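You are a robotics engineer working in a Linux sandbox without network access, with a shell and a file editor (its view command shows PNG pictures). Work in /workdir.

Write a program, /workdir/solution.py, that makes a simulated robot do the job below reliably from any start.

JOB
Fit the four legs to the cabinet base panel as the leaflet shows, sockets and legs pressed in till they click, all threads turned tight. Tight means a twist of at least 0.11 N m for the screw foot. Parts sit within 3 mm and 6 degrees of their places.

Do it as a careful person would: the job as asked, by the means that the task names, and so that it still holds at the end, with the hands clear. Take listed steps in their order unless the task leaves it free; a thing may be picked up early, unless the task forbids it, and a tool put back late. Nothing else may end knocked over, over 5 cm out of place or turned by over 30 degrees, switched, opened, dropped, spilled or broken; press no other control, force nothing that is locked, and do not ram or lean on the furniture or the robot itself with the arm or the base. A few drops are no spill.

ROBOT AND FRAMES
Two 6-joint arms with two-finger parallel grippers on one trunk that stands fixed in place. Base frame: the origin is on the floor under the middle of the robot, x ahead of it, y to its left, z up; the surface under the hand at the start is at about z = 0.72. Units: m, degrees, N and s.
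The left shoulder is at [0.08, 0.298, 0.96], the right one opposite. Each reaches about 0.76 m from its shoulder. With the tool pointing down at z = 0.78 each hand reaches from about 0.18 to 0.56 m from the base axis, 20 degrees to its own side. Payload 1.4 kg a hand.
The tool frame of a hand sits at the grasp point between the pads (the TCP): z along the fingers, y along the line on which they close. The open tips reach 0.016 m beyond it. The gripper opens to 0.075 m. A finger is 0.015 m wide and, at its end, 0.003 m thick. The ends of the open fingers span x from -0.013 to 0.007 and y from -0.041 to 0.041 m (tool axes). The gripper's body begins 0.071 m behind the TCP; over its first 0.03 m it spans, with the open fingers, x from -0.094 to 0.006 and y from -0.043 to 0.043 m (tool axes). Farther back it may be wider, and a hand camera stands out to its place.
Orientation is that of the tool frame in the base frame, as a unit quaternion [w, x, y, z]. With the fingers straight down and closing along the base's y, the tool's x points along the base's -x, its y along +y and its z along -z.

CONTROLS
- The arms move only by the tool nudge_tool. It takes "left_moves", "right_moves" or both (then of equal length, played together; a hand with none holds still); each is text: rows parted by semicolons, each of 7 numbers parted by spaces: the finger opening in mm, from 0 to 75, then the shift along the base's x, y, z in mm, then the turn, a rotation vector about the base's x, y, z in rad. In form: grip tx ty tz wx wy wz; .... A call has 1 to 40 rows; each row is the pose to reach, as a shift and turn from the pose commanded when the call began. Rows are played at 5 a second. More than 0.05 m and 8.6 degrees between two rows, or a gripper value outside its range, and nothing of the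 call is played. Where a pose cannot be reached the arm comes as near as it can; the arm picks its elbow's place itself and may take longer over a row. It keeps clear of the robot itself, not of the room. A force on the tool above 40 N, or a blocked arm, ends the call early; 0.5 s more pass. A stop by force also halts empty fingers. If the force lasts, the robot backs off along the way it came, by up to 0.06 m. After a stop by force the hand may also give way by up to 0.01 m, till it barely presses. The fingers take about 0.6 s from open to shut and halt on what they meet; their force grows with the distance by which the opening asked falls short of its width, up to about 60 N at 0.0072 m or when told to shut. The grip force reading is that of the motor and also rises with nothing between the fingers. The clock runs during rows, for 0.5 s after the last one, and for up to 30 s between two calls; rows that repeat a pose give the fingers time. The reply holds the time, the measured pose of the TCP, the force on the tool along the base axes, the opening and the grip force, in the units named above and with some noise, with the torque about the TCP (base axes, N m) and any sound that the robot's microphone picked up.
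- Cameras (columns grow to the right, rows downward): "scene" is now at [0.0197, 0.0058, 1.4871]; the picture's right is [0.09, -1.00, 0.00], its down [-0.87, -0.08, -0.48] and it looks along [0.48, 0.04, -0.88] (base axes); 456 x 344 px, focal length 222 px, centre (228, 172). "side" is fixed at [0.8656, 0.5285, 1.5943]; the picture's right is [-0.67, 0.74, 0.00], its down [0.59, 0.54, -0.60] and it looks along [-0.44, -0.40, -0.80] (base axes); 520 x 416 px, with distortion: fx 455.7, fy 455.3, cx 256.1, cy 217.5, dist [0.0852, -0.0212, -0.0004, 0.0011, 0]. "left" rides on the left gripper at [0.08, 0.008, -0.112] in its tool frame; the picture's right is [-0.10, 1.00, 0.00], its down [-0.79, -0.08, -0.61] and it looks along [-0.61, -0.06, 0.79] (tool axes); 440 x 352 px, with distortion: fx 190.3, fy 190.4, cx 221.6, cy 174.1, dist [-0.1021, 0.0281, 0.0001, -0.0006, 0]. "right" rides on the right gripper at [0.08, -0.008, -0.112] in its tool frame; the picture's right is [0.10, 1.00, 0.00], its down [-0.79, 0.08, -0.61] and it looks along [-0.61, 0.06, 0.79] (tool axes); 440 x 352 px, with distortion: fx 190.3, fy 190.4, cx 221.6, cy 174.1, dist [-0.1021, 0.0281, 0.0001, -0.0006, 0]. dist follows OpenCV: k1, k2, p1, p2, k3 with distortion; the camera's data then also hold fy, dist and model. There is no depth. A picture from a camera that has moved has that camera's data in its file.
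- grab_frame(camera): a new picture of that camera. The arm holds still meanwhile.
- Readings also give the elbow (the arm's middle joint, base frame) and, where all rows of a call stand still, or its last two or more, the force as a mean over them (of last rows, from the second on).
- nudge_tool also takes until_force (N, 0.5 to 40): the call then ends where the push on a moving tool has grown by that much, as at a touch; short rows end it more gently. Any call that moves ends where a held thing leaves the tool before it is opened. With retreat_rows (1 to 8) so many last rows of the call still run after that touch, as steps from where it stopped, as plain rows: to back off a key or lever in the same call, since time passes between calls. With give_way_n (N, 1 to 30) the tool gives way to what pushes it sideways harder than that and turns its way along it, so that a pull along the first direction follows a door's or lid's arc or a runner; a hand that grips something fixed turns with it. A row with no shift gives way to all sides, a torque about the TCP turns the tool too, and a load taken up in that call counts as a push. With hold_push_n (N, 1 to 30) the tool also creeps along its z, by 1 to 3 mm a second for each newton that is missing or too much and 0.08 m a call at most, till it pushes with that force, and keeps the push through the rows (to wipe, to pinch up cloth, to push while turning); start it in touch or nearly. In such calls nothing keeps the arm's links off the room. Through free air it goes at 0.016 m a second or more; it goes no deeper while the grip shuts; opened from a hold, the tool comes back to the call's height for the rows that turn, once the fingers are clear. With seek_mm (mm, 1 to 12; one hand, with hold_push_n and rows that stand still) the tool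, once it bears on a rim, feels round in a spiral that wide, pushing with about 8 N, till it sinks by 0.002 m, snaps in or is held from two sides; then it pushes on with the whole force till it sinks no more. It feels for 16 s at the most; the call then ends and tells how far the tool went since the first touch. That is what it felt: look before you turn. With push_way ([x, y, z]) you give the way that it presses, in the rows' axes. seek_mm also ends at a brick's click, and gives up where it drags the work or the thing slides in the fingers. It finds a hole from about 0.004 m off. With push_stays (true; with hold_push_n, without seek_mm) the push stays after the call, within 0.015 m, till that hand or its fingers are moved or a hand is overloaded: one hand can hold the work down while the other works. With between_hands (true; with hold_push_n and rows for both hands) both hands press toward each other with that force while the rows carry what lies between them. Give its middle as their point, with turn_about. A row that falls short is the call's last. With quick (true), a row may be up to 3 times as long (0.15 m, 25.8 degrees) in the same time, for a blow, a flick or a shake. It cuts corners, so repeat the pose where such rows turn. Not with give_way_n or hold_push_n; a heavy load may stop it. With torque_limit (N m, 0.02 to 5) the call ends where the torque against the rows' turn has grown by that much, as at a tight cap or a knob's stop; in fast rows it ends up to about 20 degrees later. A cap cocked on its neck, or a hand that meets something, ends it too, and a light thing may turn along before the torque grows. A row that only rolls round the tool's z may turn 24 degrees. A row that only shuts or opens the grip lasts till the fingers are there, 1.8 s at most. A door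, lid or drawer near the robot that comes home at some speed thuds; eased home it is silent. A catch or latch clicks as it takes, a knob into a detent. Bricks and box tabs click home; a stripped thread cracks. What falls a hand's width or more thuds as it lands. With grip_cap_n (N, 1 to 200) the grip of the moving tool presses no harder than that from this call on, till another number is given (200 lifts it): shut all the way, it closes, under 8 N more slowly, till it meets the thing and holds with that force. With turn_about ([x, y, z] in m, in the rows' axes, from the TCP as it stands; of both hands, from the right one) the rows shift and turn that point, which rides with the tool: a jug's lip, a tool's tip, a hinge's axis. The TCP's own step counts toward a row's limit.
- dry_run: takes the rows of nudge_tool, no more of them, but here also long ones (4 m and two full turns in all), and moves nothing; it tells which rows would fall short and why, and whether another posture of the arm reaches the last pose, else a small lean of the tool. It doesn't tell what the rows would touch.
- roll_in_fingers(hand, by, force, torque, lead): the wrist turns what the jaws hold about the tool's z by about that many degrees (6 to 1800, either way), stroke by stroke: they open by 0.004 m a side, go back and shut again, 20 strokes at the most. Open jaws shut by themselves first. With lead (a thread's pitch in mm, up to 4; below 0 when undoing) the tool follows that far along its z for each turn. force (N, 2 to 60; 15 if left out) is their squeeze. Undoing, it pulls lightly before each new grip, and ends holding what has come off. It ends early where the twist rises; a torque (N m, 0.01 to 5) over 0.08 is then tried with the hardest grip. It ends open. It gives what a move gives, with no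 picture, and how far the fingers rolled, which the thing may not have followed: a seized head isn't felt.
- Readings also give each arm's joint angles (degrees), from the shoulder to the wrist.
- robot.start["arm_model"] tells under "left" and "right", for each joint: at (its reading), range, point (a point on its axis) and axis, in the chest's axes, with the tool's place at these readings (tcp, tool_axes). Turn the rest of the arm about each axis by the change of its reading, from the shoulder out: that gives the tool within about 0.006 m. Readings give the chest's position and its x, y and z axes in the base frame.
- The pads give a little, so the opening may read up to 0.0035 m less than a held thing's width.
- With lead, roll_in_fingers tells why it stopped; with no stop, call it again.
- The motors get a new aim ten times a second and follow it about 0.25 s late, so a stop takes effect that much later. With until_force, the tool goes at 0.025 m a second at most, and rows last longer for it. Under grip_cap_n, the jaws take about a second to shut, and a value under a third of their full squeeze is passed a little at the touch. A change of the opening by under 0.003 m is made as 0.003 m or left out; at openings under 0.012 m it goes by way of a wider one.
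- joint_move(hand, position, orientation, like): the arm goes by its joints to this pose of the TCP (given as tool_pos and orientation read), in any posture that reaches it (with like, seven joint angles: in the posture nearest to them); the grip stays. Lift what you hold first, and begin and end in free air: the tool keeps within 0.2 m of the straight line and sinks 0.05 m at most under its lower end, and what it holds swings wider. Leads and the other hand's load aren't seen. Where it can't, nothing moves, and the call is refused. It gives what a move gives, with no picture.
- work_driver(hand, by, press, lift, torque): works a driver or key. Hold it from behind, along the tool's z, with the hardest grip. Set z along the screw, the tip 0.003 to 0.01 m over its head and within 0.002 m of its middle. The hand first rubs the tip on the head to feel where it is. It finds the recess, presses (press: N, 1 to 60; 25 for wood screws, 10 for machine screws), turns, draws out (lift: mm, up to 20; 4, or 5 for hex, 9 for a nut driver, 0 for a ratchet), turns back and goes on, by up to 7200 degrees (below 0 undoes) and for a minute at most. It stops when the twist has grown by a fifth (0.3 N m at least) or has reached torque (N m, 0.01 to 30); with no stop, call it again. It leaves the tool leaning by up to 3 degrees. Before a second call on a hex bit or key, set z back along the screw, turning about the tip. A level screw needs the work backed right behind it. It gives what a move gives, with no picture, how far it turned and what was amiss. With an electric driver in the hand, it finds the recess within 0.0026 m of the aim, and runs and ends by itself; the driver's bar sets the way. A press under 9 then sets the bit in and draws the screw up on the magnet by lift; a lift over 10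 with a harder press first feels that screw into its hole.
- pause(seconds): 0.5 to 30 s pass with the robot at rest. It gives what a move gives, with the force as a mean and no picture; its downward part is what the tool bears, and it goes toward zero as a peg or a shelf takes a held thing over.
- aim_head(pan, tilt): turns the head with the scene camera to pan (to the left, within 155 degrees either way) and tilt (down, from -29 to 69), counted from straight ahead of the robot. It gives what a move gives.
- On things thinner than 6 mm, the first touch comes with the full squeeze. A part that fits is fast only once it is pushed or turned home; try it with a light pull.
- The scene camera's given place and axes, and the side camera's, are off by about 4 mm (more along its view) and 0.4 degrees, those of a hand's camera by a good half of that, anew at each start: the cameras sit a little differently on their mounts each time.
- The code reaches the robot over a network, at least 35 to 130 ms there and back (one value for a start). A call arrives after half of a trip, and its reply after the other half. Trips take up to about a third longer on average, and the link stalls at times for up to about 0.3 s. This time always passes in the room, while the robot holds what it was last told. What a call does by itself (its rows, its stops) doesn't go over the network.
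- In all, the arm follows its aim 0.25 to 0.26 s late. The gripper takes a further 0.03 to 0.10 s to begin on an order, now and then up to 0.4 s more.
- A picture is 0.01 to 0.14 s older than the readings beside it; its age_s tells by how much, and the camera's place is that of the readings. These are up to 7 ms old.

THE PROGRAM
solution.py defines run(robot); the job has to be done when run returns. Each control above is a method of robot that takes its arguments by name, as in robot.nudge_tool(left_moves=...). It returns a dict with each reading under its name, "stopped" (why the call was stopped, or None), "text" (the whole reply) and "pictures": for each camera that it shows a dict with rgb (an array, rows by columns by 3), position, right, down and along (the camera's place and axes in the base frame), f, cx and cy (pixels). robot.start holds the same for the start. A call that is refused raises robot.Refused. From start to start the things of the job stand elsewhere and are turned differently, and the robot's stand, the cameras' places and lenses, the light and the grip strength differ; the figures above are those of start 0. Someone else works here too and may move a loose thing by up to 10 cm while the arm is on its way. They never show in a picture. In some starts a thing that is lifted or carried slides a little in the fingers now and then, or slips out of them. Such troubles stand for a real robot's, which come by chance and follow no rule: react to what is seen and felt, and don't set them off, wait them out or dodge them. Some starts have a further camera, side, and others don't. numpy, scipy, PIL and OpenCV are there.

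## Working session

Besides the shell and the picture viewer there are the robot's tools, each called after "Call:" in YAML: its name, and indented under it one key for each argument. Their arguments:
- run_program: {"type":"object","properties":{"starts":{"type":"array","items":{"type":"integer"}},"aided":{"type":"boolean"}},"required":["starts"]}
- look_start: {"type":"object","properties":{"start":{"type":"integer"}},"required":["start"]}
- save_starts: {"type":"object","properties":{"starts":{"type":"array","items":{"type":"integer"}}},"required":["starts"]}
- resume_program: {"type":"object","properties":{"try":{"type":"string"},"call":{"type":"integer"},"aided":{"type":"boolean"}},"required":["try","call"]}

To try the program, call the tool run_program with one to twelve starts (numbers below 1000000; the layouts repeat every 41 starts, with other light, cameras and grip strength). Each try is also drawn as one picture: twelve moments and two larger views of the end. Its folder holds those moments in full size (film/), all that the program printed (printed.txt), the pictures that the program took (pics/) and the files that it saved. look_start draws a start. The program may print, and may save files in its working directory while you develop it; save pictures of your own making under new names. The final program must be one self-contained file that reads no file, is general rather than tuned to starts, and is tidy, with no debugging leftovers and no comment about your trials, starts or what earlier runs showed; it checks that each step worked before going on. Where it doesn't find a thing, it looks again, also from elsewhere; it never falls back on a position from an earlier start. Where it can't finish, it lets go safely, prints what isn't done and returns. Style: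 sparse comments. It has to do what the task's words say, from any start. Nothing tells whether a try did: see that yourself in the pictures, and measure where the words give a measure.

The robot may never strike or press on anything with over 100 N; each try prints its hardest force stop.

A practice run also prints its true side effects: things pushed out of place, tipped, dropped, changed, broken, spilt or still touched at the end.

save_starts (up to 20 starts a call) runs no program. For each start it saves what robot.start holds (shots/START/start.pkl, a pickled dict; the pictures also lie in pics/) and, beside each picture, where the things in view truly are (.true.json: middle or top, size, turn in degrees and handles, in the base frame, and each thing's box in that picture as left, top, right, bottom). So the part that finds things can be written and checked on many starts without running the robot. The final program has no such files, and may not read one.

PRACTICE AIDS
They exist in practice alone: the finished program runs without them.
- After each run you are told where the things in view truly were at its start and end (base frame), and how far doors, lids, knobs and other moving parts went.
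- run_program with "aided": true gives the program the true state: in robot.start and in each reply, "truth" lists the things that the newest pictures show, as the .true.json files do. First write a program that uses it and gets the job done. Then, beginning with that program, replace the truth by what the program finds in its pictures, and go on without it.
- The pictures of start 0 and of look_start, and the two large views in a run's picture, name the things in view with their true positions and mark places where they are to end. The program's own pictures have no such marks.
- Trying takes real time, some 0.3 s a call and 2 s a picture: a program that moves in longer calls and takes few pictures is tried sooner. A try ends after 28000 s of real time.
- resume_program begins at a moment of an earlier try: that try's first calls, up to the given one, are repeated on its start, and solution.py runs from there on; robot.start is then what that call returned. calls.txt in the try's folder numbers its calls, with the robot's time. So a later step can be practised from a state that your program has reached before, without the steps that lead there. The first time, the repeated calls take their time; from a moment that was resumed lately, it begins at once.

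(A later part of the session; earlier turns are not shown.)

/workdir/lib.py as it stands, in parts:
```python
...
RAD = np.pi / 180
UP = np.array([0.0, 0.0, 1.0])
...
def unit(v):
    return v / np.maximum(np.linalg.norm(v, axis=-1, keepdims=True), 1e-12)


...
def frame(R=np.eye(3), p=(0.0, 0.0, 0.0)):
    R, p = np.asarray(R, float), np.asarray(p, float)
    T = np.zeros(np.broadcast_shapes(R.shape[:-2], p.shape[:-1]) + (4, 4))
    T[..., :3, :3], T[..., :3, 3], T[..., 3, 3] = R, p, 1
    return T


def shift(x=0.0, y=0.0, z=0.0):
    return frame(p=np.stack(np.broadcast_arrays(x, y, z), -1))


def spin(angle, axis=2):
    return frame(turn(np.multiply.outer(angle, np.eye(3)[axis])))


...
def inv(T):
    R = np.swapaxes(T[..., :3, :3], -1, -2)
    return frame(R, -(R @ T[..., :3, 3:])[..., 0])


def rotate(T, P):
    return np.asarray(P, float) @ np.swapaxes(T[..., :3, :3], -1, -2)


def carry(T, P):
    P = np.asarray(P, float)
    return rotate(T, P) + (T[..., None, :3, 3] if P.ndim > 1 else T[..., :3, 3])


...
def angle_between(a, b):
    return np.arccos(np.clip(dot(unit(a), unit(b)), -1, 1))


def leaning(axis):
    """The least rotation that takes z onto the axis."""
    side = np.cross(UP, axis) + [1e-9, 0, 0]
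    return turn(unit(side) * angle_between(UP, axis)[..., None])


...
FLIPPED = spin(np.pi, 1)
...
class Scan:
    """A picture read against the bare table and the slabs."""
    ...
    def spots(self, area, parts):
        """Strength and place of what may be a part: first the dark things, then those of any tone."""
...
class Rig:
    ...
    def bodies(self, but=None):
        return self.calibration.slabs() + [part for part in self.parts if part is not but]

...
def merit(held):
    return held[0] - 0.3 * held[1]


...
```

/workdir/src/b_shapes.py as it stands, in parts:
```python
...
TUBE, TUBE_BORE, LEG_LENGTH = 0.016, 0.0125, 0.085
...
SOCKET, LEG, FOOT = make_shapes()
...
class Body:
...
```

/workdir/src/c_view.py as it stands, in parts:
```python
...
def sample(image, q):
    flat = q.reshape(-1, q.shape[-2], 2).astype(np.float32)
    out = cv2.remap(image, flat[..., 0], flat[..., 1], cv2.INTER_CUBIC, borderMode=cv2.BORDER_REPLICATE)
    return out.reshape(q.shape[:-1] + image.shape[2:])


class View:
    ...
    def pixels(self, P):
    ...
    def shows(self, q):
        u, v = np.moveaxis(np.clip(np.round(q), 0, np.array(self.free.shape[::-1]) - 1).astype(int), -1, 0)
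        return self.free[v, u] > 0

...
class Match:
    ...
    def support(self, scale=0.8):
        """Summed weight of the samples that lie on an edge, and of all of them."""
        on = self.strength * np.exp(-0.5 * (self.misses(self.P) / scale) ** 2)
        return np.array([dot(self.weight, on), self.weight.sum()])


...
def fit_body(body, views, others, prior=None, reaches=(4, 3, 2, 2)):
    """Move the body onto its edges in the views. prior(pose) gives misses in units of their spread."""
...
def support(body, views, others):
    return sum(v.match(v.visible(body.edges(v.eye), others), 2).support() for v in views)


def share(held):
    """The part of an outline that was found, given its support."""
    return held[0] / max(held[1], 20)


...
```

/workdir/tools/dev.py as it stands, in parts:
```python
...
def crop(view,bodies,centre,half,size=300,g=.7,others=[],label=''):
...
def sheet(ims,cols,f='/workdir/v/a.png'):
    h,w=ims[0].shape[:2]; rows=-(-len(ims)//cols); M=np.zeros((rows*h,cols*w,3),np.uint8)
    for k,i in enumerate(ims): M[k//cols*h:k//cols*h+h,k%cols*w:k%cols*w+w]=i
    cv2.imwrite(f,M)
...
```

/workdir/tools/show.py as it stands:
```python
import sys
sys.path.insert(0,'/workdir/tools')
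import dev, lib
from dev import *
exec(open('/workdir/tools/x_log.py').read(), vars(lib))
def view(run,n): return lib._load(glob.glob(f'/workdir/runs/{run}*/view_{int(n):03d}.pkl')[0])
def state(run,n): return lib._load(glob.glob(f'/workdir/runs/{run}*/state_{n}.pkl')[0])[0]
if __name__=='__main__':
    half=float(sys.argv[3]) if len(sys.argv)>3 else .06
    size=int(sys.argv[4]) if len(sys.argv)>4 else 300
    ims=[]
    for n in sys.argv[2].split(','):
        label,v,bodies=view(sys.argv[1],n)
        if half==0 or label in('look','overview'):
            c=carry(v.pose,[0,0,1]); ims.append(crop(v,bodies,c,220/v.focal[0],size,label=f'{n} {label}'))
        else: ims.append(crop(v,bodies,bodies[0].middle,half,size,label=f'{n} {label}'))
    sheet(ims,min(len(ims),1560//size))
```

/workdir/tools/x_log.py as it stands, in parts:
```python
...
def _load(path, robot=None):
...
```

Call:
run_program:
  starts: [23,33]
  aided: true

```text
start 23: the program ran to its end; ended at 1189 s after 564 calls; force stops 0; side effects: none; picture: runs/016_start23/film.png
truly, at the start (base frame, m): cabinet base panel middle [0.491, -0.093, 0.729], turned -87.0 degrees; leg socket middle [0.327, 0.197, 0.739], turned 11.0 degrees; leg socket middle [0.505, 0.157, 0.756], turned 0.0 degrees; leg socket middle [0.505, -0.357, 0.756], turned 180.0 degrees; leg socket middle [0.385, -0.261, 0.747], turned -128.0 degrees; cabinet leg middle [0.425, 0.333, 0.767], turned 0.0 degrees; cabinet leg middle [0.505, 0.333, 0.767], turned 0.0 degrees; cabinet leg middle [0.451, -0.636, 0.736], turned 6.0 degrees; cabinet leg middle [0.425, -0.533, 0.767], turned 180.0 degrees; screw foot middle [0.425, 0.245, 0.744], turned 0.0 degrees; screw foot middle [0.568, 0.233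, 0.737], turned 150.0 degrees; screw foot middle [0.572, -0.472, 0.737], turned -124.0 degrees; screw foot middle [0.425, -0.445, 0.744], turned 180.0 degrees; green plug middle [0.37, 0.688, 0.738], turned -180.0 degrees; blue plug middle [0.33, 0.688, 0.738], turned 180.0 degrees; lighting board middle [0.485, 0.715, 0.767], turned 180.0 degrees
truly, at the end (base frame, m): cabinet base panel middle [0.491, -0.093, 0.729], turned -87.0 degrees; leg socket middle [0.422, 0.033, 0.747], turned -87.0 degrees; leg socket middle [0.546, 0.04, 0.747], turned -87.0 degrees; leg socket middle [0.561, -0.219, 0.747], turned 93.0 degrees; leg socket middle [0.437, -0.227, 0.747], turned -86.0 degrees; cabinet leg middle [0.422, 0.033, 0.786], turned 133.0 degrees; cabinet leg middle [0.546, 0.04, 0.786], turned -17.0 degrees; cabinet leg middle [0.451, -0.636, 0.736], turned 6.0 degrees; cabinet leg middle [0.437, -0.227, 0.786], turned 93.0 degrees; screw foot middle [0.262, 0.039, 0.737], turned -160.0 degrees; screw foot middle [0.568, 0.233, 0.737], turned 150.0 degrees; screw foot middle [0.572, -0.472, 0.737], turned -124.0 degrees; screw foot middle [0.425, -0.445, 0.744], turned -180.0 degrees; blue plug middle [0.33, 0.688, 0.738], turned 180.0 degrees; blue lead middle [0.255, 0.793, 0.735]; brown parts board middle [0.465, -0.445, 0.733], turned -180.0 degrees
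Setback: no leg can be brought to its place
Setback: no leg can be brought to its place
Setback: no leg can be brought to its place
Setback: no leg can be brought to its place
Setback: the leg is not where it was seen
Not fitted: 1 leg(s), 4 foot(s).

start 33: the program ran to its end; ended at 1208 s after 665 calls; force stops 1, the hardest at 45 N; side effects: none; picture: runs/016_start33/film.png
truly, at the start (base frame, m): cabinet base panel middle [0.54, 0.0, 0.729], turned -90.0 degrees; leg socket middle [0.389, 0.307, 0.739], turned 23.0 degrees; leg socket middle [0.616, 0.214, 0.742], turned -107.0 degrees; leg socket middle [0.582, -0.261, 0.756], turned 178.0 degrees; leg socket middle [0.418, -0.14, 0.746], turned -1.0 degrees; cabinet leg middle [0.29, 0.365, 0.736], turned 116.0 degrees; cabinet leg middle [0.555, 0.433, 0.767], turned 0.0 degrees; cabinet leg middle [0.577, -0.437, 0.767], turned 178.0 degrees; cabinet leg middle [0.497, -0.434, 0.767], turned 178.0 degrees; screw foot middle [0.475, 0.345, 0.744], turned 0.0 degrees; screw foot middle [0.555, 0.345, 0.744], turned 0.0 degrees; screw foot middle [0.579, -0.349, 0.744], turned 178.0 degrees; screw foot middle [0.499, -0.346, 0.744], turned 178.0 degrees; brown parts board middle [0.539, -0.347, 0.733], turned 178.0 degrees; pine parts board middle [0.515, 0.345, 0.733], turned 0.0 degrees
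truly, at the end (base frame, m): cabinet base panel middle [0.569, -0.017, 0.729], turned -93.0 degrees; leg socket middle [0.638, 0.109, 0.747], turned 86.0 degrees; leg socket middle [0.514, 0.116, 0.747], turned -92.0 degrees; leg socket middle [0.624, -0.151, 0.747], turned -93.0 degrees; leg socket middle [0.5, -0.144, 0.747], turned -95.0 degrees; cabinet leg middle [0.638, 0.109, 0.786], turned 126.0 degrees; cabinet leg middle [0.514, 0.116, 0.786], turned -81.0 degrees; cabinet leg middle [0.624, -0.151, 0.786], turned -104.0 degrees; cabinet leg middle [0.5, -0.144, 0.786], turned 48.0 degrees; screw foot middle [0.514, 0.116, 0.825], turned -113.0 degrees; screw foot middle [0.638, 0.109, 0.825], turned 31.0 degrees; screw foot middle [0.624, -0.151, 0.825], turned 127.0 degrees; screw foot middle [0.5, -0.144, 0.825], turned -113.0 degrees
Setback: the socket is not where it was seen
Setback: the socket is not where it was seen
All sockets and legs have clicked and all feet are tight.
```

```bash
cd /workdir; cut -c1-200 runs/016_start23/dev.txt | grep -v -e "in hand" -e "  look" | sed -n 1,140p
```

```text
0 0s -- state 0 real 0
4 7s overview 0:0.96/251 1:0.83/166 2:0.81/166 missing ['socket', 'leg', 'foot']
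8 19s places 1 llsf 0:0.97/149 1:0.80/131
13 30s places 2 lsf 0:0.96/82 2:0.86/127
18 44s inspect [0.331, 0.204, 0.741] socket[0.323, 0.2, 0.738]/0 0.76 TRUE[-2.4 -0.4  0. ] tilt 0 est 0.0
23 60s inspect [0.377, -0.257, 0.741] socket[0.38, -0.257, 0.746]/36 0.82 TRUE[ 1.5 -1.2  0.1] tilt 36 est 35.9
27 75s inspect [0.566, -0.461, 0.741] foot[0.567, -0.467, 0.737]/55 0.66 TRUE[ 4.2 -0.1 -0.9] tilt 56 est 55.3
32 90s inspect [0.569, 0.242, 0.741] foot[0.562, 0.237, 0.738]/55 0.58 TRUE[-1.   0.2 -1.2] tilt 56 est 55.0
37 103s inspect [0.426, -0.608, 0.741] None None
42 115s inspect [0.347, 0.341, 0.741] None None
47 126s inspect [0.332, -0.254, 0.741] None None
52 140s inspect [0.273, 0.197, 0.741] None None
57 152s inspect [0.614, -0.32, 0.741] None None
62 165s inspect [0.355, 0.237, 0.741] None None
64 170s overview 0:0.98/240 1:0.97/135 2:0.90/142 missing ['leg']
68 179s inspect [0.346, 0.338, 0.742] None None
76 197s inspect [0.433, -0.61, 0.742] None None
81 211s inspect [0.274, 0.194, 0.742] None None
86 222s inspect [0.336, -0.257, 0.742] None None
93 238s inspect [0.355, 0.25, 0.742] leg[0.367, 0.238, 0.738]/90 0.47 TRUE[49.7 98.1 29.1] tilt 0 est 90.4
93 238s -- state 93 real 232
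93 238s PLAN left socket[0.501, 0.161, 0.756]/0 -> 2 socket[0.54, 0.045, 0.747]/0 cost 0.60 pitch 20 tool tilts [20, 20] cpu 6.4
95 248s   confirm 0.81/128 [ 0.3 -0.3 -0.9 -0.  -0.   0.7] TRUE[-2.7  0.6  0.7] tilt 0 est 0.0
99 252s   confirm 0.82/120 [ 0.1  0.  -0.1 -0.   0.   0.1] TRUE[-2.8  0.6  0.8] tilt 0 est 0.0
110 268s   push 4  [ 0.7 -1.3 15. ] -> [ 1.7 -0.6 -0.8  0.1 -0.2 -0.1] F [ 4.8 -1.9  7. ]
111 270s   ! {'hold_push_n': 18, 'push_way': [0, 0, -1]} None snap [-4.1, 2.8, 18.7]
111 270s   push 18  [ 1.7 -0.6 -0.8] -> [ 0.4 -1.  -4.7 -0.1  0.1  0.1] F [-4.1  2.8 18.7]
112 272s   push 1  [ 0.4 -1.  -4.7] -> [ 1.2 -1.1 -1.5 -0.2 -0.2 -0. ] F [ 3.5 -1.1  5.2]
114 275s -- state 114 real 284
114 275s PLAN right socket[0.502, -0.352, 0.756]/0 -> 0 socket[0.557, -0.215, 0.747]/0 cost 0.16 pitch 0 tool tilts [0, 0] cpu 4.3
117 288s   confirm 0.80/139 [-0.4 -0.6  0.8  0.   0.   0.3] TRUE[ 1.6 -0.2 -0.1] tilt 0 est 0.0
122 293s   confirm 0.75/131 [ 0.2  0.1 -0.8 -0.   0.  -0.1] TRUE[ 1.5 -0.3  0.6] tilt 0 est 0.0
136 311s   push 4  [ 1.2 -0.6 14.6] -> [ 0.5 -0.7  8.8  0.2  0.1 -0.1] F [3.1 0.2 7. ]
137 312s   push 9  [ 0.5 -0.7  8.8] -> [ 0.2  0.   7.6  0.5  0.1 -0.1] F [-6.  -0.6  9.6]
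144 321s   push 4  [ 1.2 -2.2 14.1] -> [ 0.8 -2.2 -0.3  0.1  0.2  0.1] F [-0.3 -0.4  4.5]
145 324s   ! {'hold_push_n': 18, 'push_way': [0, 0, -1]} None snap [-3.1, -1.3, 19.9]
145 324s   push 18  [ 0.8 -2.2 -0.3] -> [-0.1 -1.2 -4.2  0.5  0.5  0.1] F [-3.1 -1.3 19.9]
146 326s   push 1  [-0.1 -1.2 -4.2] -> [ 0.3 -1.3 -1.2  0.5  0.2  0.1] F [-0.7 -0.4  4.3]
148 329s -- state 148 real 359
148 329s PLAN left socket[0.323, 0.2, 0.739]/0 -> 3 socket[0.416, 0.037, 0.747]/0 cost 0.00 pitch 0 tool tilts [0, 0] cpu 2.1
151 338s   confirm 0.68/137 [ 0.1  0.3 -0.5 -0.  -0.   0.4] TRUE[-3.1 -0.5  0.5] tilt 0 est 0.0
157 345s   confirm 0.67/131 [ 0.4  0.1 -0.3  0.  -0.  -1.1] TRUE[-3.4 -0.4  0.8] tilt 0 est 0.0
170 362s   push 4  [ 0.9 -0.  12.9] -> [ 1.  -1.  -0.9 -0.  -0.2  0.1] F [-1.8  1.5  6.9]
171 364s   ! {'hold_push_n': 18, 'push_way': [0, 0, -1]} None snap [-0.9, -2.3, 19.3]
171 364s   push 18  [ 1.  -1.  -0.9] -> [ 1.3  0.2 -3.9  0.3 -0.3  0.3] F [-0.9 -2.3 19.3]
172 367s   push 1  [ 1.3  0.2 -3.9] -> [ 1.8 -0.  -1.5  0.1 -0.5  0.3] F [-3.7  2.5  4.2]
174 369s -- state 174 real 412
174 369s PLAN right socket[0.38, -0.257, 0.747]/36 -> 1 socket[0.434, -0.223, 0.747]/0 cost 0.34 pitch -15 tool tilts [22, 15] cpu 0.7
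177 379s   confirm 0.82/147 [ 1.  -0.1  0.1  0.1  0.3 -0.1] TRUE[ 1.5 -1.2  0. ] tilt 36 est 35.7
183 385s   confirm 0.82/135 [ 0.4 -0.  -0.3  0.1  0.2 -0.2] TRUE[ 1.2 -1.1  0.4] tilt 36 est 35.6
195 400s   push 4  [-0.3 -0.2 13.6] -> [-1.  -0.7 -0.5 -0.7 -0.1  0.2] F [-2.5 -0.2  5.3]
196 403s   ! {'hold_push_n': 18, 'push_way': [0, 0, -1]} None snap [1.4, 4.6, 19.6]
196 403s   push 18  [-1.  -0.7 -0.5] -> [-0.8 -0.8 -3.6 -1.3  0.1  0.4] F [ 1.4  4.6 19.6]
197 405s   push 1  [-0.8 -0.8 -3.6] -> [-0.9 -0.9 -1.4 -1.1  0.   0.4] F [4.8 4.6 4.4]
199 408s -- state 199 real 456
199 408s PLAN left leg[0.5, 0.336, 0.767]/0 -> 2 leg[0.541, 0.045, 0.786]/0 cost 0.56 pitch 20 tool tilts [20, 20] cpu 5.1
202 421s   confirm 0.72/85 [ 0.9  0.3 -0.7  0.   0.  -0. ] TRUE[-4.7  1.5  0.5] tilt 0 est 0.0
205 425s   confirm 0.82/85 [ 0.8 -0.  -0.2 -0.   0.   0. ] TRUE[-5.6  1.6  0.7] tilt 0 est 0.0
217 441s   push 4  [ 1.2 -0.6 27.4] -> [ 1.6 -0.9 -1.7 -0.2 -0.5 -0. ] F [ 2.6 -2.1  4.6]
218 444s   ! {'hold_push_n': 18, 'push_way': [0, 0, -1]} None snap [0.9, 0.0, 19.9]
218 444s   push 18  [ 1.6 -0.9 -1.7] -> [ 1.  -1.2 -6.  -0.1 -0.3 -0. ] F [ 0.9  0.  19.9]
219 446s   push 1  [ 1.  -1.2 -6. ] -> [ 1.4 -1.5 -3.  -0.1 -0.3  0.1] F [-4.9  3.2  3.3]
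221 448s -- state 221 real 512
221 448s PLAN left leg[0.42, 0.336, 0.768]/0 -> 3 leg[0.417, 0.037, 0.786]/0 cost 0.02 pitch 0 tool tilts [0, 0] cpu 6.4
223 460s   confirm 0.79/80 [ 0.   0.9 -1.2 -0.   0.   0.1] TRUE[-3.1 -0.7  0.7] tilt 0 est 0.0
228 465s   confirm 0.77/80 [ 0.1 -0.3 -0.9 -0.  -0.  -0. ] TRUE[-3.2 -0.5  1.6] tilt 0 est 0.0
240 485s   push 4  [ 0.  -0.1 24.6] -> [ 0.8 -0.7 -0.5 -0.3 -0.2 -0. ] F [0.2 0.9 1.2]
241 488s   ! {'hold_push_n': 18, 'push_way': [0, 0, -1]} None snap [0.8, -2.7, 17.8]
241 488s   push 18  [ 0.8 -0.7 -0.5] -> [ 0.6  0.  -5.5  0.1 -0.6 -0.1] F [ 0.8 -2.7 17.8]
242 490s   push 1  [ 0.6  0.  -5.5] -> [ 1.4 -0.1 -3.6 -0.1 -0.5 -0.1] F [-5.   2.8  4.9]
244 493s -- state 244 real 574
244 493s PLAN right leg[0.424, -0.528, 0.768]/0 -> 1 leg[0.434, -0.224, 0.786]/0 cost 0.00 pitch 0 tool tilts [0, 0] cpu 4.4
248 509s   confirm 0.89/79 [-0.1  0.3 -0.9 -0.   0.   0. ] TRUE[ 2.4 -2.7  0.4] tilt 0 est 0.0
251 512s   confirm 0.83/81 [-0.   0.3 -0.4 -0.   0.  -0. ] TRUE[ 2.4 -3.1  0.8] tilt 0 est 0.0
262 528s   push 4  [ 0.6  0.5 26.5] -> [ 0.9 -0.6  1.3  0.1 -0.4 -0.1] F [0.3 0.  0.8]
263 531s   ! {'hold_push_n': 18, 'push_way': [0, 0, -1]} None snap [0.7, -1.0, 18.8]
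263 531s   push 18  [ 0.9 -0.6  1.3] -> [ 0.8 -0.6 -3.3  0.2 -0.2 -0.1] F [ 0.7 -1.  18.8]
264 533s   push 1  [ 0.8 -0.6 -3.3] -> [ 1.  -0.8 -1.7  0.2 -0.4 -0.2] F [ 0.8 -0.7  4.5]
266 536s -- state 266 real 636
266 536s PLAN left foot[0.42, 0.248, 0.744]/0 -> None foot[0.26, 0.04, 0.737]/0 cost 0.23 pitch 0 tool tilts [0, 0] cpu 4.6
269 548s   confirm 0.86/74 [ 0.  -0.5 -0.4 -0.  -0.   0.2] TRUE[-2.1  0.3  0.4] tilt 0 est 0.0
274 553s   confirm 0.78/73 [-0.2  0.8 -0.  -0.   0.   0.1] TRUE[-2.  -0.5  0.4] tilt 0 est 0.0
286 571s   push 2  [-0.1  1.3  2.7] -> [-0.4  0.3 -0.9  0.  -0.1 -0. ] F [0.1 0.4 0.9]
292 580s inspect [0.26, 0.04, 0.742] foot[0.259, 0.041, 0.736]/0 0.91 TRUE[-2.  -1.4  0.6] tilt 0 est 0.0
292 580s -- state 292 real 686
292 580s SETBACK Setback('no leg can be brought to its place')
292 580s -- state 292 real 689
294 587s overview 0:0.85/472 1:0.98/166 2:0.94/166 missing ['leg']
300 601s inspect [0.442, -0.609, 0.742] None None
307 619s inspect [0.325, 0.034, 0.742] None None
311 625s inspect [0.221, 0.038, 0.742] None None
315 633s inspect [0.355, 0.317, 0.742] None None
321 647s inspect [0.352, 0.2, 0.742] None None
328 665s inspect [0.714, -0.342, 0.742] leg[0.693, -0.32, 0.769]/152 0.51 TRUE[-259.1   96.3   16.7] tilt 0 est 152.0
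328 665s -- state 328 real 772
328 665s SETBACK Setback('no leg can be brought to its place')
328 665s -- state 328 real 774
331 674s overview 0:0.85/472 1:0.98/166 2:0.93/166 missing ['leg']
335 682s inspect [0.442, -0.61, 0.742] None None
340 697s inspect [0.325, 0.034, 0.742] None None
344 704s inspect [0.221, 0.038, 0.742] None None
348 712s inspect [0.354, 0.321, 0.742] None None
354 723s inspect [0.351, 0.196, 0.742] None None
360 738s inspect [0.714, -0.342, 0.742] None None
364 746s inspect [0.615, -0.326, 0.742] None None
366 751s overview 0:0.85/471 1:0.98/166 2:0.94/166 missing ['leg']
370 759s inspect [0.442, -0.61, 0.742] None None
375 772s inspect [0.329, 0.034, 0.742] None None
379 780s inspect [0.221, 0.041, 0.742] None None
383 788s inspect [0.354, 0.321, 0.742] None None
387 795s inspect [0.351, 0.2, 0.742] None None
392 807s inspect [0.615, -0.33, 0.742] None None
396 814s inspect [0.714, -0.342, 0.742] None None
403 829s inspect [0.289, 0.538, 0.742] None None
408 840s inspect [0.354, -0.469, 0.742] None None
414 851s inspect [0.335, -0.235, 0.742] None None
418 857s places 0  0:0.85/400 1:0.96/45 2:0.80/48
421 863s overview 0:0.85/471 1:0.98/166 2:0.94/166 missing ['leg', 'foot']
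425 871s places 1  0:0.80/202 1:0.98/131
430 882s places 2 f 0:0.84/135 2:0.97/127
434 890s inspect [0.568, -0.464, 0.742] foot[0.567, -0.467, 0.739]/55 0.68 TRUE[ 4.7 -0.3 -1.9] tilt 56 est 55.1
439 904s inspect [0.242, 0.042, 0.742] foot[0.258, 0.042, 0.737]/0 0.93 TRUE[-1.4 -1.9  0.1] tilt 0 est 0.0
445 919s inspect [0.564, 0.241, 0.742] foot[0.562, 0.237, 0.737]/54 0.64 TRUE[-1.5  0.9  0.3] tilt 56 est 54.3
452 936s inspect [0.442, -0.61, 0.742] None None
457 950s inspect [0.325, 0.034, 0.742] None None
463 962s inspect [0.354, 0.321, 0.742] None None
467 969s inspect [0.351, 0.2, 0.742] None None
472 981s inspect [0.714, -0.342, 0.742] None None
476 989s inspect [0.615, -0.326, 0.742] None None
481 1001s inspect [0.288, 0.538, 0.742] None None
483 1006s overview 0:0.84/471 1:0.98/166 2:0.94/166 missing ['leg']
489 1020s inspect [0.443, -0.61, 0.742] None None
494 1032s inspect [0.328, 0.034, 0.742] None None
498 1040s inspect [0.224, 0.041, 0.742] None None
502 1048s inspect [0.354, 0.321, 0.742] None None
508 1059s inspect [0.351, 0.2, 0.742] leg[0.371, 0.165, 0.73]/92 0.55 TRUE[  45.2 -128.6   56.2] tilt 0 est 91.9
508 1059s -- state 508 real 1152
508 1059s SETBACK Setback('no leg can be brought to its place')
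508 1059s -- state 508 real 1155
510 1066s overview 0:0.85/471 1:0.98/166 2:0.93/166 missing ['leg']
```

```bash
cd /workdir && ls runs/016_start23/view_0[0-9]* | xargs -n1 basename | sed 's/view_//;s/.pkl//' | tr '\n' ' '; grep END runs/016*/dev.txt; python3 tools/show.py 016_start23 4,35,37,73,76,89,91,93 0 390
```

```text
004 006 008 011 013 016 018 021 023 025 027 030 032 035 037 040 042 045 047 050 052 055 057 060 062 064 066 068 071 073 076 079 081 084 086 089 091 093 095 099 runs/016_start23/dev.txt:564 1189s END real 1276
runs/016_start33/dev.txt:665 1208s END real 1516
```

View /workdir/v/a.png

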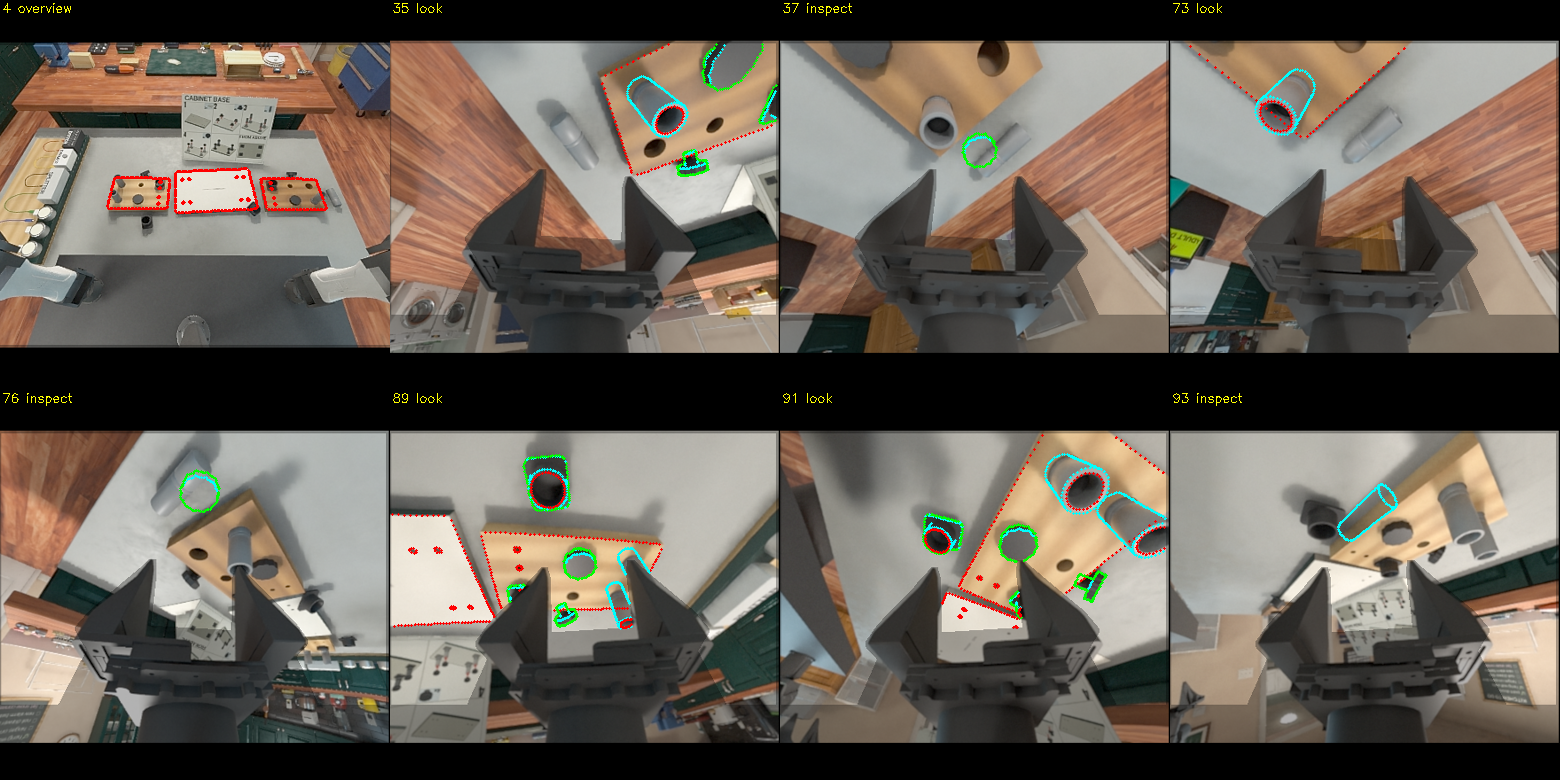

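```bash
cd /workdir && stat -c '%y %n' runs/016*/state_0.pkl runs/016*/log.pkl; cat > /tmp/t.py <<'EOF'
import sys; sys.path.insert(0,'/workdir/tools')
from show import *
R='016_start23'
rig=state(R,93); rig.parts=rig.parts[:-1]
vs=[view(R,n)[1] for n in (35,37,71,73,76)]
ims=[]
for flip in (0,1):
    a=np.array([np.cos(6*RAD),np.sin(6*RAD),0])
    c=np.array([.448,-.631,.736])
    best=None
    for yaw in (6,96):
        a=np.array([np.cos(yaw*RAD),np.sin(yaw*RAD),0])*(1-2*flip)
        b=Body(LEG,frame(leaning(a),c+a*LEG_LENGTH/2)); h=fit_body(b,vs,rig.bodies(),reaches=(6,4,3,2,2))
        print(flip,yaw,share(h),b.middle,b.axis,[round(share(support(b,[v],rig.bodies())),2) for v in vs])
        if best is None or h[0]>best[0]: best=(h[0],b)
    b=best[1]
    ims+=[crop(v,[b] if flip else [],b.middle,.07,310,g=1) for v in vs]
sheet(ims,5)
for v in vs: print([ (round(s,1),p.round(3)) for s,p in Scan(v,rig.calibration).spots(rig.area,rig.parts)[1][:4]])
EOF
python3 /tmp/t.py
```

```text
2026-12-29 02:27:42.888271170 +0000 runs/016_start23/state_0.pkl
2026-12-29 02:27:43.078393554 +0000 runs/016_start33/state_0.pkl
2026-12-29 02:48:58.606440173 +0000 runs/016_start23/log.pkl
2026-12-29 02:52:58.738448950 +0000 runs/016_start33/log.pkl
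0 6 0.7844466350369341 [ 0.45 -0.63  0.74] [0.99 0.1  0.  ] [np.float64(0.83), np.float64(0.76), np.float64(0.8), np.float64(0.79), np.float64(0.73)]
0 96 0.08524340760120931 [ 0.45 -0.63  0.74] [-0.11  0.99 -0.02] [np.float64(0.03), np.float64(0.1), np.float64(0.07), np.float64(0.1), np.float64(0.13)]
1 6 0.7454113294197019 [ 0.45 -0.63  0.74] [-0.99 -0.1   0.  ] [np.float64(0.8), np.float64(0.77), np.float64(0.73), np.float64(0.8), np.float64(0.65)]
1 96 0.09462957935764887 [ 0.45 -0.63  0.74] [ 0.1  -0.99  0.03] [np.float64(0.03), np.float64(0.12), np.float64(0.08), np.float64(0.11), np.float64(0.13)]
[(np.float32(3.9), array([ 0.4 , -0.64,  0.74])), (np.float32(2.3), array([ 0.39, -0.54,  0.74])), (np.float32(2.0), array([ 0.37, -0.52,  0.74])), (np.float32(1.9), array([ 0.31, -0.65,  0.74]))]
[(np.float32(2.9), array([ 0.46, -0.61,  0.74])), (np.float32(1.7), array([ 0.39, -0.42,  0.77])), (np.float32(1.7), array([ 0.39, -0.46,  0.77])), (np.float32(1.5), array([ 0.36, -0.55,  0.74]))]
[(np.float32(3.2), array([ 0.4 , -0.63,  0.74])), (np.float32(2.5), array([ 0.39, -0.54,  0.77])), (np.float32(1.8), array([ 0.45, -0.62,  0.74])), (np.float32(1.1), array([ 0.34, -0.65,  0.74]))]
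[(np.float32(2.3), array([ 0.47, -0.61,  0.74])), (np.float32(1.3), array([ 0.41, -0.46,  0.77]))]
[(np.float32(4.9), array([ 0.4 , -0.65,  0.74])), (np.float32(2.4), array([ 0.35, -0.57,  0.74])), (np.float32(2.0), array([ 0.37, -0.52,  0.74]))]
```

View /workdir/v/a.png

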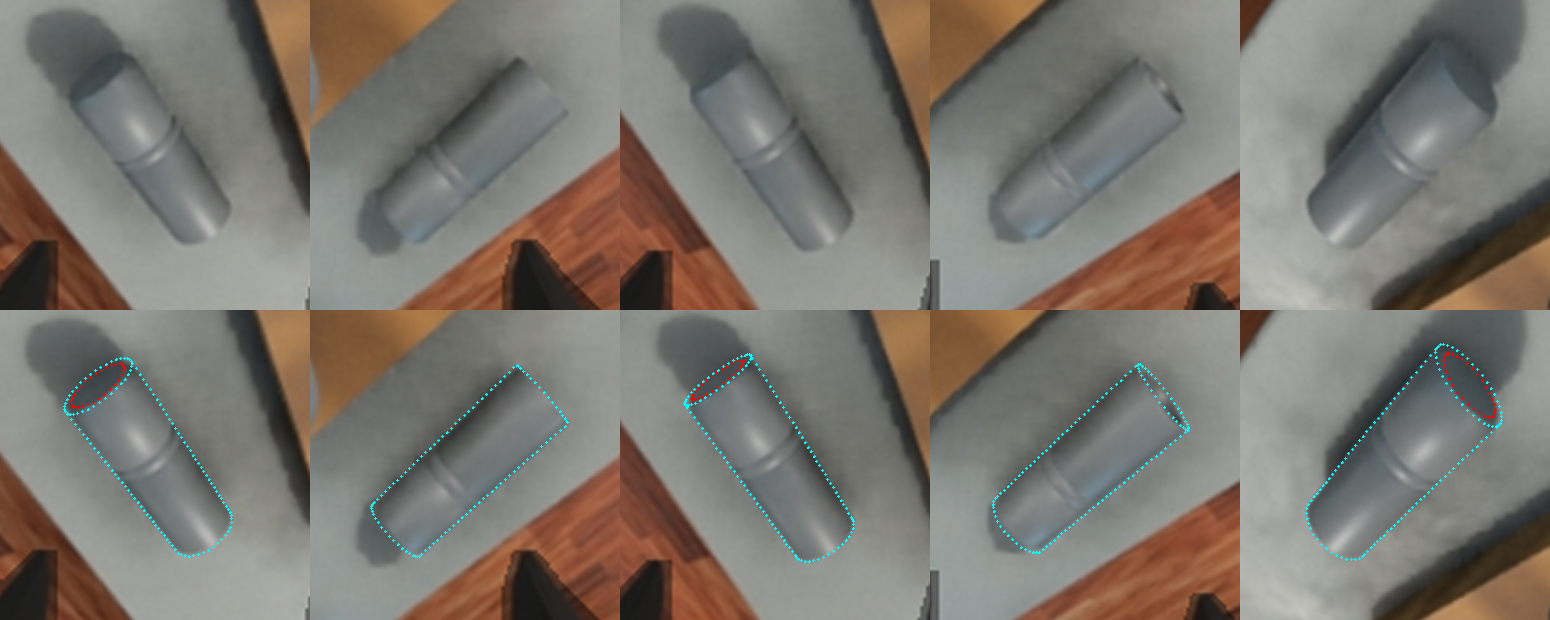

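```bash
cd /workdir && cat > /tmp/t.py <<'EOF'
import sys; sys.path.insert(0,'/workdir/tools')
from show import *
R='016_start23'
rig=state(R,93); rig.parts=rig.parts[:-1]
vs=[view(R,n)[1] for n in (35,37,71,73,76)]
a=np.array([np.cos(6*RAD),np.sin(6*RAD),0]); c=np.array([.448,-.631,.736])
b=Body(LEG,frame(leaning(a),c+a*LEG_LENGTH/2)); h=fit_body(b,vs,rig.bodies(),reaches=(6,4,3,2,2))
items=[(v,b) for v in vs]
for R2 in ('016_start23','016_start33','015_start0'):
  for f in sorted(glob.glob(f'/workdir/runs/{R2}/view_*')):
    label,v,bodies=lib._load(f)
    if label=='in hand' and bodies[0].shape is LEG: items.append((v,bodies[0]))
items=items[:5]+items[5::4][:9]
ims=[]
zs=np.arange(-.09,0.004,.00025)
for v,b in items:
    e=carry(inv(b.pose),v.eye); a0=np.arctan2(e[1],e[0]); A=a0+np.linspace(-1.3,1.3,110)
    P=np.stack(np.broadcast_arrays(TUBE*np.cos(A)[None],TUBE*np.sin(A)[None],zs[:,None]),-1)
    im=sample(v.rgb,v.pixels(carry(b.pose,P.reshape(-1,3))).reshape(len(zs),-1,2))
    im=np.clip(im*1.5,0,255).astype(np.uint8)[::-1,:,::-1].copy()
    for z in range(0,90,10): cv2.putText(im,'-%d'%z,(0,int((.004+z/1000)/.00025)+4),0,.35,(0,255,255))
    ims.append(im)
sheet(ims,14)
EOF
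python3 /tmp/t.py
```

```text
(no output)
```

View /workdir/v/a.png

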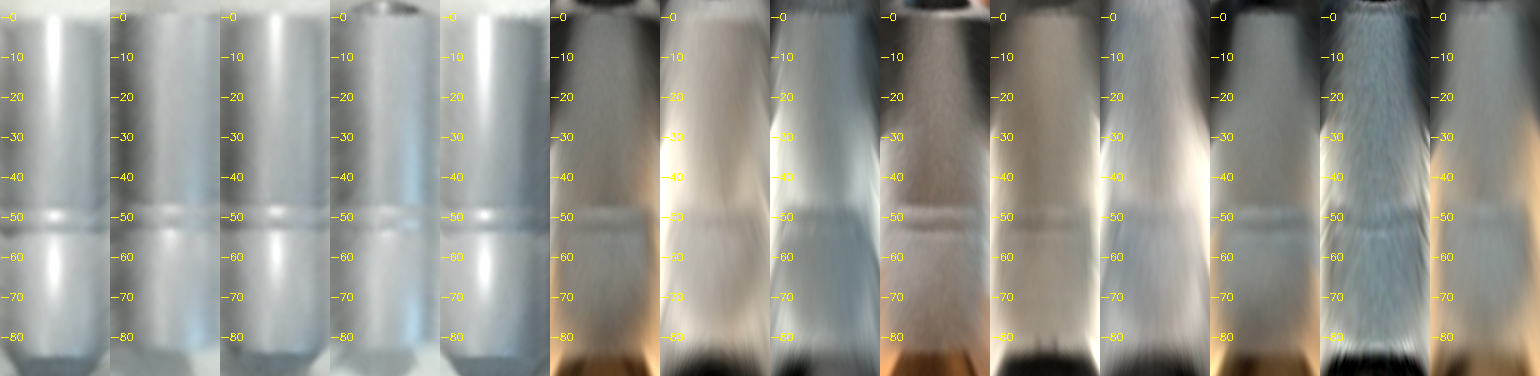

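```bash
cd /workdir && cat > /tmp/t.py <<'EOF'
import sys; sys.path.insert(0,'/workdir/tools')
from show import *
def bead(leg,view):
    toward = unit(carry(inv(leg.pose), view.eye) * [1, 1, 0])
    P = TUBE * rotate(spin(np.linspace(-0.9, 0.9, 24)), toward) + np.linspace(-0.0565, -0.0445, 9)[:, None, None] * UP
    q = view.pixels(carry(leg.pose, P))
    bands = np.log(sample(view.grey, q) + 8).reshape(9, 4, 6).mean(2)
    return np.abs(np.diff(bands, 2, axis=0)).mean()*view.shows(q).all()
flip=lambda b: Body(LEG, b.pose @ shift(z=-LEG_LENGTH) @ FLIPPED)
R='016_start23'
rig=state(R,93); rig.parts=rig.parts[:-1]
vs=[view(R,n)[1] for n in (35,37,71,73,76)]
a=np.array([np.cos(6*RAD),np.sin(6*RAD),0]); c=np.array([.448,-.631,.736])
b=Body(LEG,frame(leaning(a),c+a*LEG_LENGTH/2)); h=fit_body(b,vs,rig.bodies(),reaches=(6,4,3,2,2))
print([(round(1000*bead(b,v)),round(1000*bead(flip(b),v))) for v in vs])
print([(round(merit(support(b,[v],[]))),round(merit(support(flip(b),[v],[])))) for v in vs])
for R2 in ('016_start23','016_start33','015_start0'):
  out=[]
  for f in sorted(glob.glob(f'/workdir/runs/{R2}/view_*')):
    label,v,bodies=lib._load(f)
    if label in('inspect','confirm') and bodies[0].shape is LEG: b=bodies[0]; out.append((f[-7:-4],round(angle_between(b.axis,UP)/RAD),round(1000*bead(b,v)),round(1000*bead(flip(b),v))))
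  print(R2,out)
EOF
python3 /tmp/t.py; ls runs/*/ -d; cut -c1-200 runs/016_start33/dev.txt | grep -v -e "in hand" -e "  look" -e "push 1 " -e "hold_push" | sed -n 1,75p
```

```text
[(79, 5), (66, 9), (74, 5), (49, 4), (85, 4)]
[(51, 56), (42, 42), (48, 46), (57, 49), (41, 40)]
016_start23 [('093', 90, 9, 9), ('202', 0, 27, 5), ('205', 0, 52, 9), ('223', 0, 11, 3), ('228', 0, 25, 3), ('248', 0, 15, 2), ('251', 0, 26, 4), ('328', 152, 7, 96), ('508', 92, 7, 10), ('545', 153, 6, 95), ('561', 95, 11, 14), ('563', 94, 11, 12)]
016_start33 [('032', 90, 21, 3), ('166', 89, 45, 7), ('172', 89, 69, 8), ('193', 0, 85, 11), ('196', 0, 139, 14), ('218', 0, 35, 5), ('221', 0, 69, 5), ('239', 0, 8, 3), ('243', 0, 17, 4)]
015_start0 [('134', 0, 255, 31), ('139', 0, 194, 32), ('160', 1, 29, 8), ('167', 1, 66, 11), ('188', 1, 39, 8), ('191', 0, 65, 13), ('225', 1, 10, 4), ('231', 2, 24, 5)]
runs/002_start1/
runs/004_start0/
runs/005_start13/
runs/006_start16/
runs/006_start2/
runs/007_start0/
runs/008_start0/
runs/009_start0/
runs/010_start0/
runs/011_start0/
runs/012_start0/
runs/013_start0/
runs/014_start0/
runs/015_start0/
runs/016_start23/
runs/016_start33/
0 0s -- state 0 real 0
4 7s overview 0:0.97/251 1:0.92/166 2:0.78/166 missing ['socket', 'leg', 'foot']
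8 18s places 1 lff 0:0.90/170 1:0.93/139 2:0.84/84
13 29s places 2 llsff 0:0.92/160 1:0.95/107 2:0.82/136
17 36s inspect [0.415, -0.133, 0.743] socket[0.417, -0.14, 0.747]/34 0.80 TRUE[-0.2  0.   0.1] tilt 34 est 34.1
22 52s inspect [0.387, 0.309, 0.743] socket[0.396, 0.305, 0.739]/0 0.79 TRUE[-0.9  1.   0.9] tilt 0 est 0.0
26 65s inspect [0.613, 0.21, 0.743] socket[0.621, 0.209, 0.742]/39 0.60 TRUE[0.1 0.7 0.8] tilt 39 est 38.5
32 82s inspect [0.27, 0.367, 0.743] leg[0.299, 0.365, 0.737]/90 0.79 TRUE[-1.1  0.6 -0.9] tilt 90 est 89.8
32 82s -- state 32 real 95
32 82s PLAN left socket[0.621, 0.209, 0.742]/39 -> None socket[0.26, -0.005, 0.754]/88 cost 3.01 pitch 75 tool tilts [40, 13] cpu 9.0
34 96s   confirm 0.56/74 [ 1.  -0.4 -0.4  0.1  0.5  0.5] TRUE[-0.8  1.4  0.9] tilt 39 est 39.0
38 100s   confirm 0.86/56 [ 0.5 -0.2 -0.2 -0.1  0.6 -0.2] TRUE[-1.2  1.5  1. ] tilt 39 est 39.5
46 112s   push 2  [-0.   0.6  3.4] -> [ 0.2  0.7 -3.6 -0.1  0.2  0. ] F [-1.1  0.2  1.5]
53 127s inspect [0.26, -0.005, 0.742] socket[0.253, 0.004, 0.744]/97 0.75 TRUE[-0.9  0.1 -1.7] tilt 97 est 97.3
53 127s -- state 53 real 154
53 127s PLAN left socket[0.396, 0.305, 0.739]/0 -> 2 socket[0.605, 0.125, 0.748]/0 cost 1.36 pitch 30 tool tilts [30, 30] cpu 4.4
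56 146s   confirm 0.72/135 [ 0.8 -1.1  0.5 -0.  -0.   0.1] TRUE[-1.1  1.7  0.5] tilt 0 est 0.0
59 150s   confirm 0.72/119 [-0.2  0.1  0.   0.   0.   0.1] TRUE[-1.   1.6  0.4] tilt 0 est 0.0
70 164s   push 4  [ 0.5 -0.1 14. ] -> [ 1.7 -0.1 -1.4  0.2 -0.2  0. ] F [-9.7  3.9  5.6]
71 166s   push 18  [ 1.7 -0.1 -1.4] -> [ 1.  -0.1 -4.8  0.2 -0.1  0.2] F [-8.8  3.1 19.8]
74 171s -- state 74 real 204
74 171s PLAN right socket[0.58, -0.265, 0.756]/0 -> 0 socket[0.601, -0.135, 0.748]/0 cost 1.04 pitch 25 tool tilts [25, 25] cpu 3.2
77 182s   confirm 0.83/133 [ 0.4 -0.4 -0.2  0.   0.   0.5] TRUE[0.3 0.1 0.6] tilt 0 est 0.0
81 187s   confirm 0.78/120 [-0.2  0.3  0.5  0.   0.  -0. ] TRUE[ 0.6 -0.1  0.2] tilt 0 est 0.0
94 202s   push 4  [ 0.4 -0.4 13.5] -> [ 0.  -1.1 -0.2 -0.2 -0.1 -0.1] F [-8.4 -2.8  6.7]
95 205s   push 18  [ 0.  -1.1 -0.2] -> [-0.9 -1.  -3.9 -0.3  0.2 -0. ] F [-6.4 -2.4 19. ]
98 210s -- state 98 real 257
98 210s PLAN left socket[0.253, 0.004, 0.744]/97 -> 3 socket[0.483, 0.127, 0.748]/0 cost 2.92 pitch 55 tool tilts [42, 55] cpu 1.9
101 220s SETBACK Setback('the socket is not where it was seen')
101 220s -- state 101 real 267
103 224s overview 0:0.93/330 1:0.94/159 2:0.91/153 missing ['socket']
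107 233s inspect [0.281, -0.071, 0.742] socket[0.293, -0.075, 0.743]/98 0.76 TRUE[-0.7  0.5 -0.5] tilt 97 est 97.8
107 233s -- state 107 real 285
107 233s PLAN left socket[0.293, -0.075, 0.743]/98 -> 3 socket[0.481, 0.127, 0.747]/0 cost 3.05 pitch 55 tool tilts [43, 55] cpu 2.0
110 249s   confirm 0.81/79 [ 0.4 -0.4 -0.5  0.5 -0.3 -0.3] TRUE[-0.8  0.8  0.2] tilt 97 est 97.3
113 253s   confirm 0.77/87 [-1.3  0.  -0.4  0.6 -0.4 -2.2] TRUE[-1.8  0.4  0.8] tilt 97 est 96.6
127 271s   push 4  [ 0.7  0.  13.5] -> [ 4.8 -0.4 -0.1 -0.1 -1.6  0.4] F [ 0.1 -0.8 -1.5]
128 273s   push 18  [ 4.8 -0.4 -0.1] -> [13.9 -1.9 -3.1 -0.2 -4.6  0.6] F [-13.    2.9  18.9]
129 275s   push 30  [13.9 -1.9 -3.1] -> [24.4 -5.2 -2.9 -0.4 -8.3  0.5] F [-0.9 -0.3 13.3]
132 279s -- state 132 real 350
132 279s PLAN right socket[0.417, -0.14, 0.746]/34 -> 1 socket[0.478, -0.133, 0.748]/0 cost 0.31 pitch -20 tool tilts [15, 20] cpu 0.8
135 288s SETBACK Setback('the socket is not where it was seen')
135 288s -- state 135 real 358
137 292s overview 0:0.90/377 1:0.94/159 2:0.90/153 missing ['socket']
141 304s inspect [0.426, -0.147, 0.743] socket[0.424, -0.148, 0.747]/35 0.75 TRUE[ 0.4 -0.9 -0.6] tilt 36 est 35.3
141 304s -- state 141 real 381
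141 304s PLAN right socket[0.424, -0.148, 0.747]/35 -> 1 socket[0.491, -0.138, 0.748]/0 cost 0.31 pitch -20 tool tilts [15, 20] cpu 0.7
143 313s   confirm 0.81/134 [ 0.5 -0.1 -0.5  0.2  0.1  0.3] TRUE[-0.  -0.8  0.1] tilt 36 est 35.2
146 316s   confirm 0.82/142 [ 0.4 -0.2 -0.5  0.1  0.   0. ] TRUE[-0.5 -0.8  0.5] tilt 36 est 35.2
158 331s   push 4  [ 0.4  1.1 13. ] -> [ 0.2  2.3 -0.3  1.1  0.3 -0.2] F [-2.8 -0.3  6.8]
159 333s   push 18  [ 0.2  2.3 -0.3] -> [-0.2  3.  -3.1  2.7  1.1 -0.5] F [-1.1 -6.5 18.3]
160 336s   push 30  [-0.2  3.  -3.1] -> [-3.2  3.5 -8.1  4.5  2.  -0.1] F [ -0.3 -14.   28.9]
163 341s -- state 163 real 431
163 341s PLAN left leg[0.299, 0.365, 0.737]/90 -> 2 leg[0.627, 0.116, 0.786]/0 cost 2.09 pitch 55 tool tilts [35, 55] cpu 3.3
166 351s   confirm 0.59/91 [-0.6 -1.5 -0.5  0.7  0.4  0.3] TRUE[-2.7 -1.7  0.3] tilt 90 est 89.0
172 357s   confirm 0.70/91 [-0.1  2.  -0.3  0.4  0.2  0.2] TRUE[-2.7 -3.8  0.9] tilt 90 est 88.6
185 376s   push 4  [ 0.2 -0.3 25.9] -> [ 0.9 -0.9 -1.1 -0.5 -0.1 -0.1] F [-5.7  2.8  6.4]
186 378s   push 18  [ 0.9 -0.9 -1.1] -> [ 9.5 -5.2 -5.2 -2.9 -3.2 -1. ] F [-6.9  4.  16.1]
187 381s   push 30  [ 9.5 -5.2 -5.2] -> [ 19.8 -14.8 -10.9  -7.6  -6.1  -2.5] F [-8.3  8.3 26. ]
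190 386s -- state 190 real 502
190 386s PLAN right leg[0.573, -0.441, 0.768]/0 -> 0 leg[0.616, -0.145, 0.786]/0 cost 0.89 pitch 30 tool tilts [30, 30] cpu 2.5
193 396s   confirm 0.82/86 [ 0.  -0.6  0.1  0.  -0.   0. ] TRUE[ 1.  12.2 -0.4] tilt 0 est 0.0
196 400s   confirm 0.85/87 [ 0.4 -0.8 -0.4 -0.   0.   0.1] TRUE[ 0.5 13.  -0. ] tilt 0 est 0.0
210 416s   push 4  [ 1.5 -0.6 27.8] -> [ 2.2 -1.1 -0.7  0.1 -0.3 -0.1] F [5.9 1.8 7.1]
211 419s   push 18  [ 2.2 -1.1 -0.7] -> [ 2.  -0.8 -4.5  0.  -0.6 -0.2] F [-5.7 -0.8 19.9]
212 421s   push 30  [ 2.  -0.8 -4.5] -> [  1.   -1.4 -10.1  -0.1  -0.6  -0. ] F [-9.1 -1.9 28.5]
215 427s -- state 215 real 565
215 427s PLAN left leg[0.565, 0.427, 0.768]/0 -> 3 leg[0.524, 0.111, 0.786]/0 cost 0.39 pitch 20 tool tilts [20, 20] cpu 1.2
218 436s   confirm 0.79/85 [ 0.5  0.3 -0.8 -0.   0.   0. ] TRUE[-1.   1.6  0.4] tilt 0 est 0.0
221 440s   confirm 0.74/85 [ 0.5  0.3 -0.1 -0.   0.  -0. ] TRUE[-1.5  1.4  0.6] tilt 0 est 0.0
232 454s   push 4  [ 0.1 -0.  25.9] -> [ 0.7 -0.2 -1.5  0.  -0.1 -0.2] F [ 4.2 -1.1  5.6]
233 456s   push 18  [ 0.7 -0.2 -1.5] -> [ 0.6 -0.4 -4.8 -0.2 -0.3 -0.2] F [ 2.1  0.6 18.3]
236 461s -- state 236 real 615
236 461s PLAN right leg[0.493, -0.437, 0.768]/0 -> 1 leg[0.502, -0.149, 0.786]/0 cost 0.04 pitch 0 tool tilts [0, 0] cpu 0.5
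239 469s   confirm 0.89/79 [-0.2 -0.4 -0.6  0.  -0.  -0. ] TRUE[-1.8 -0.6  0.1] tilt 0 est 0.0
```

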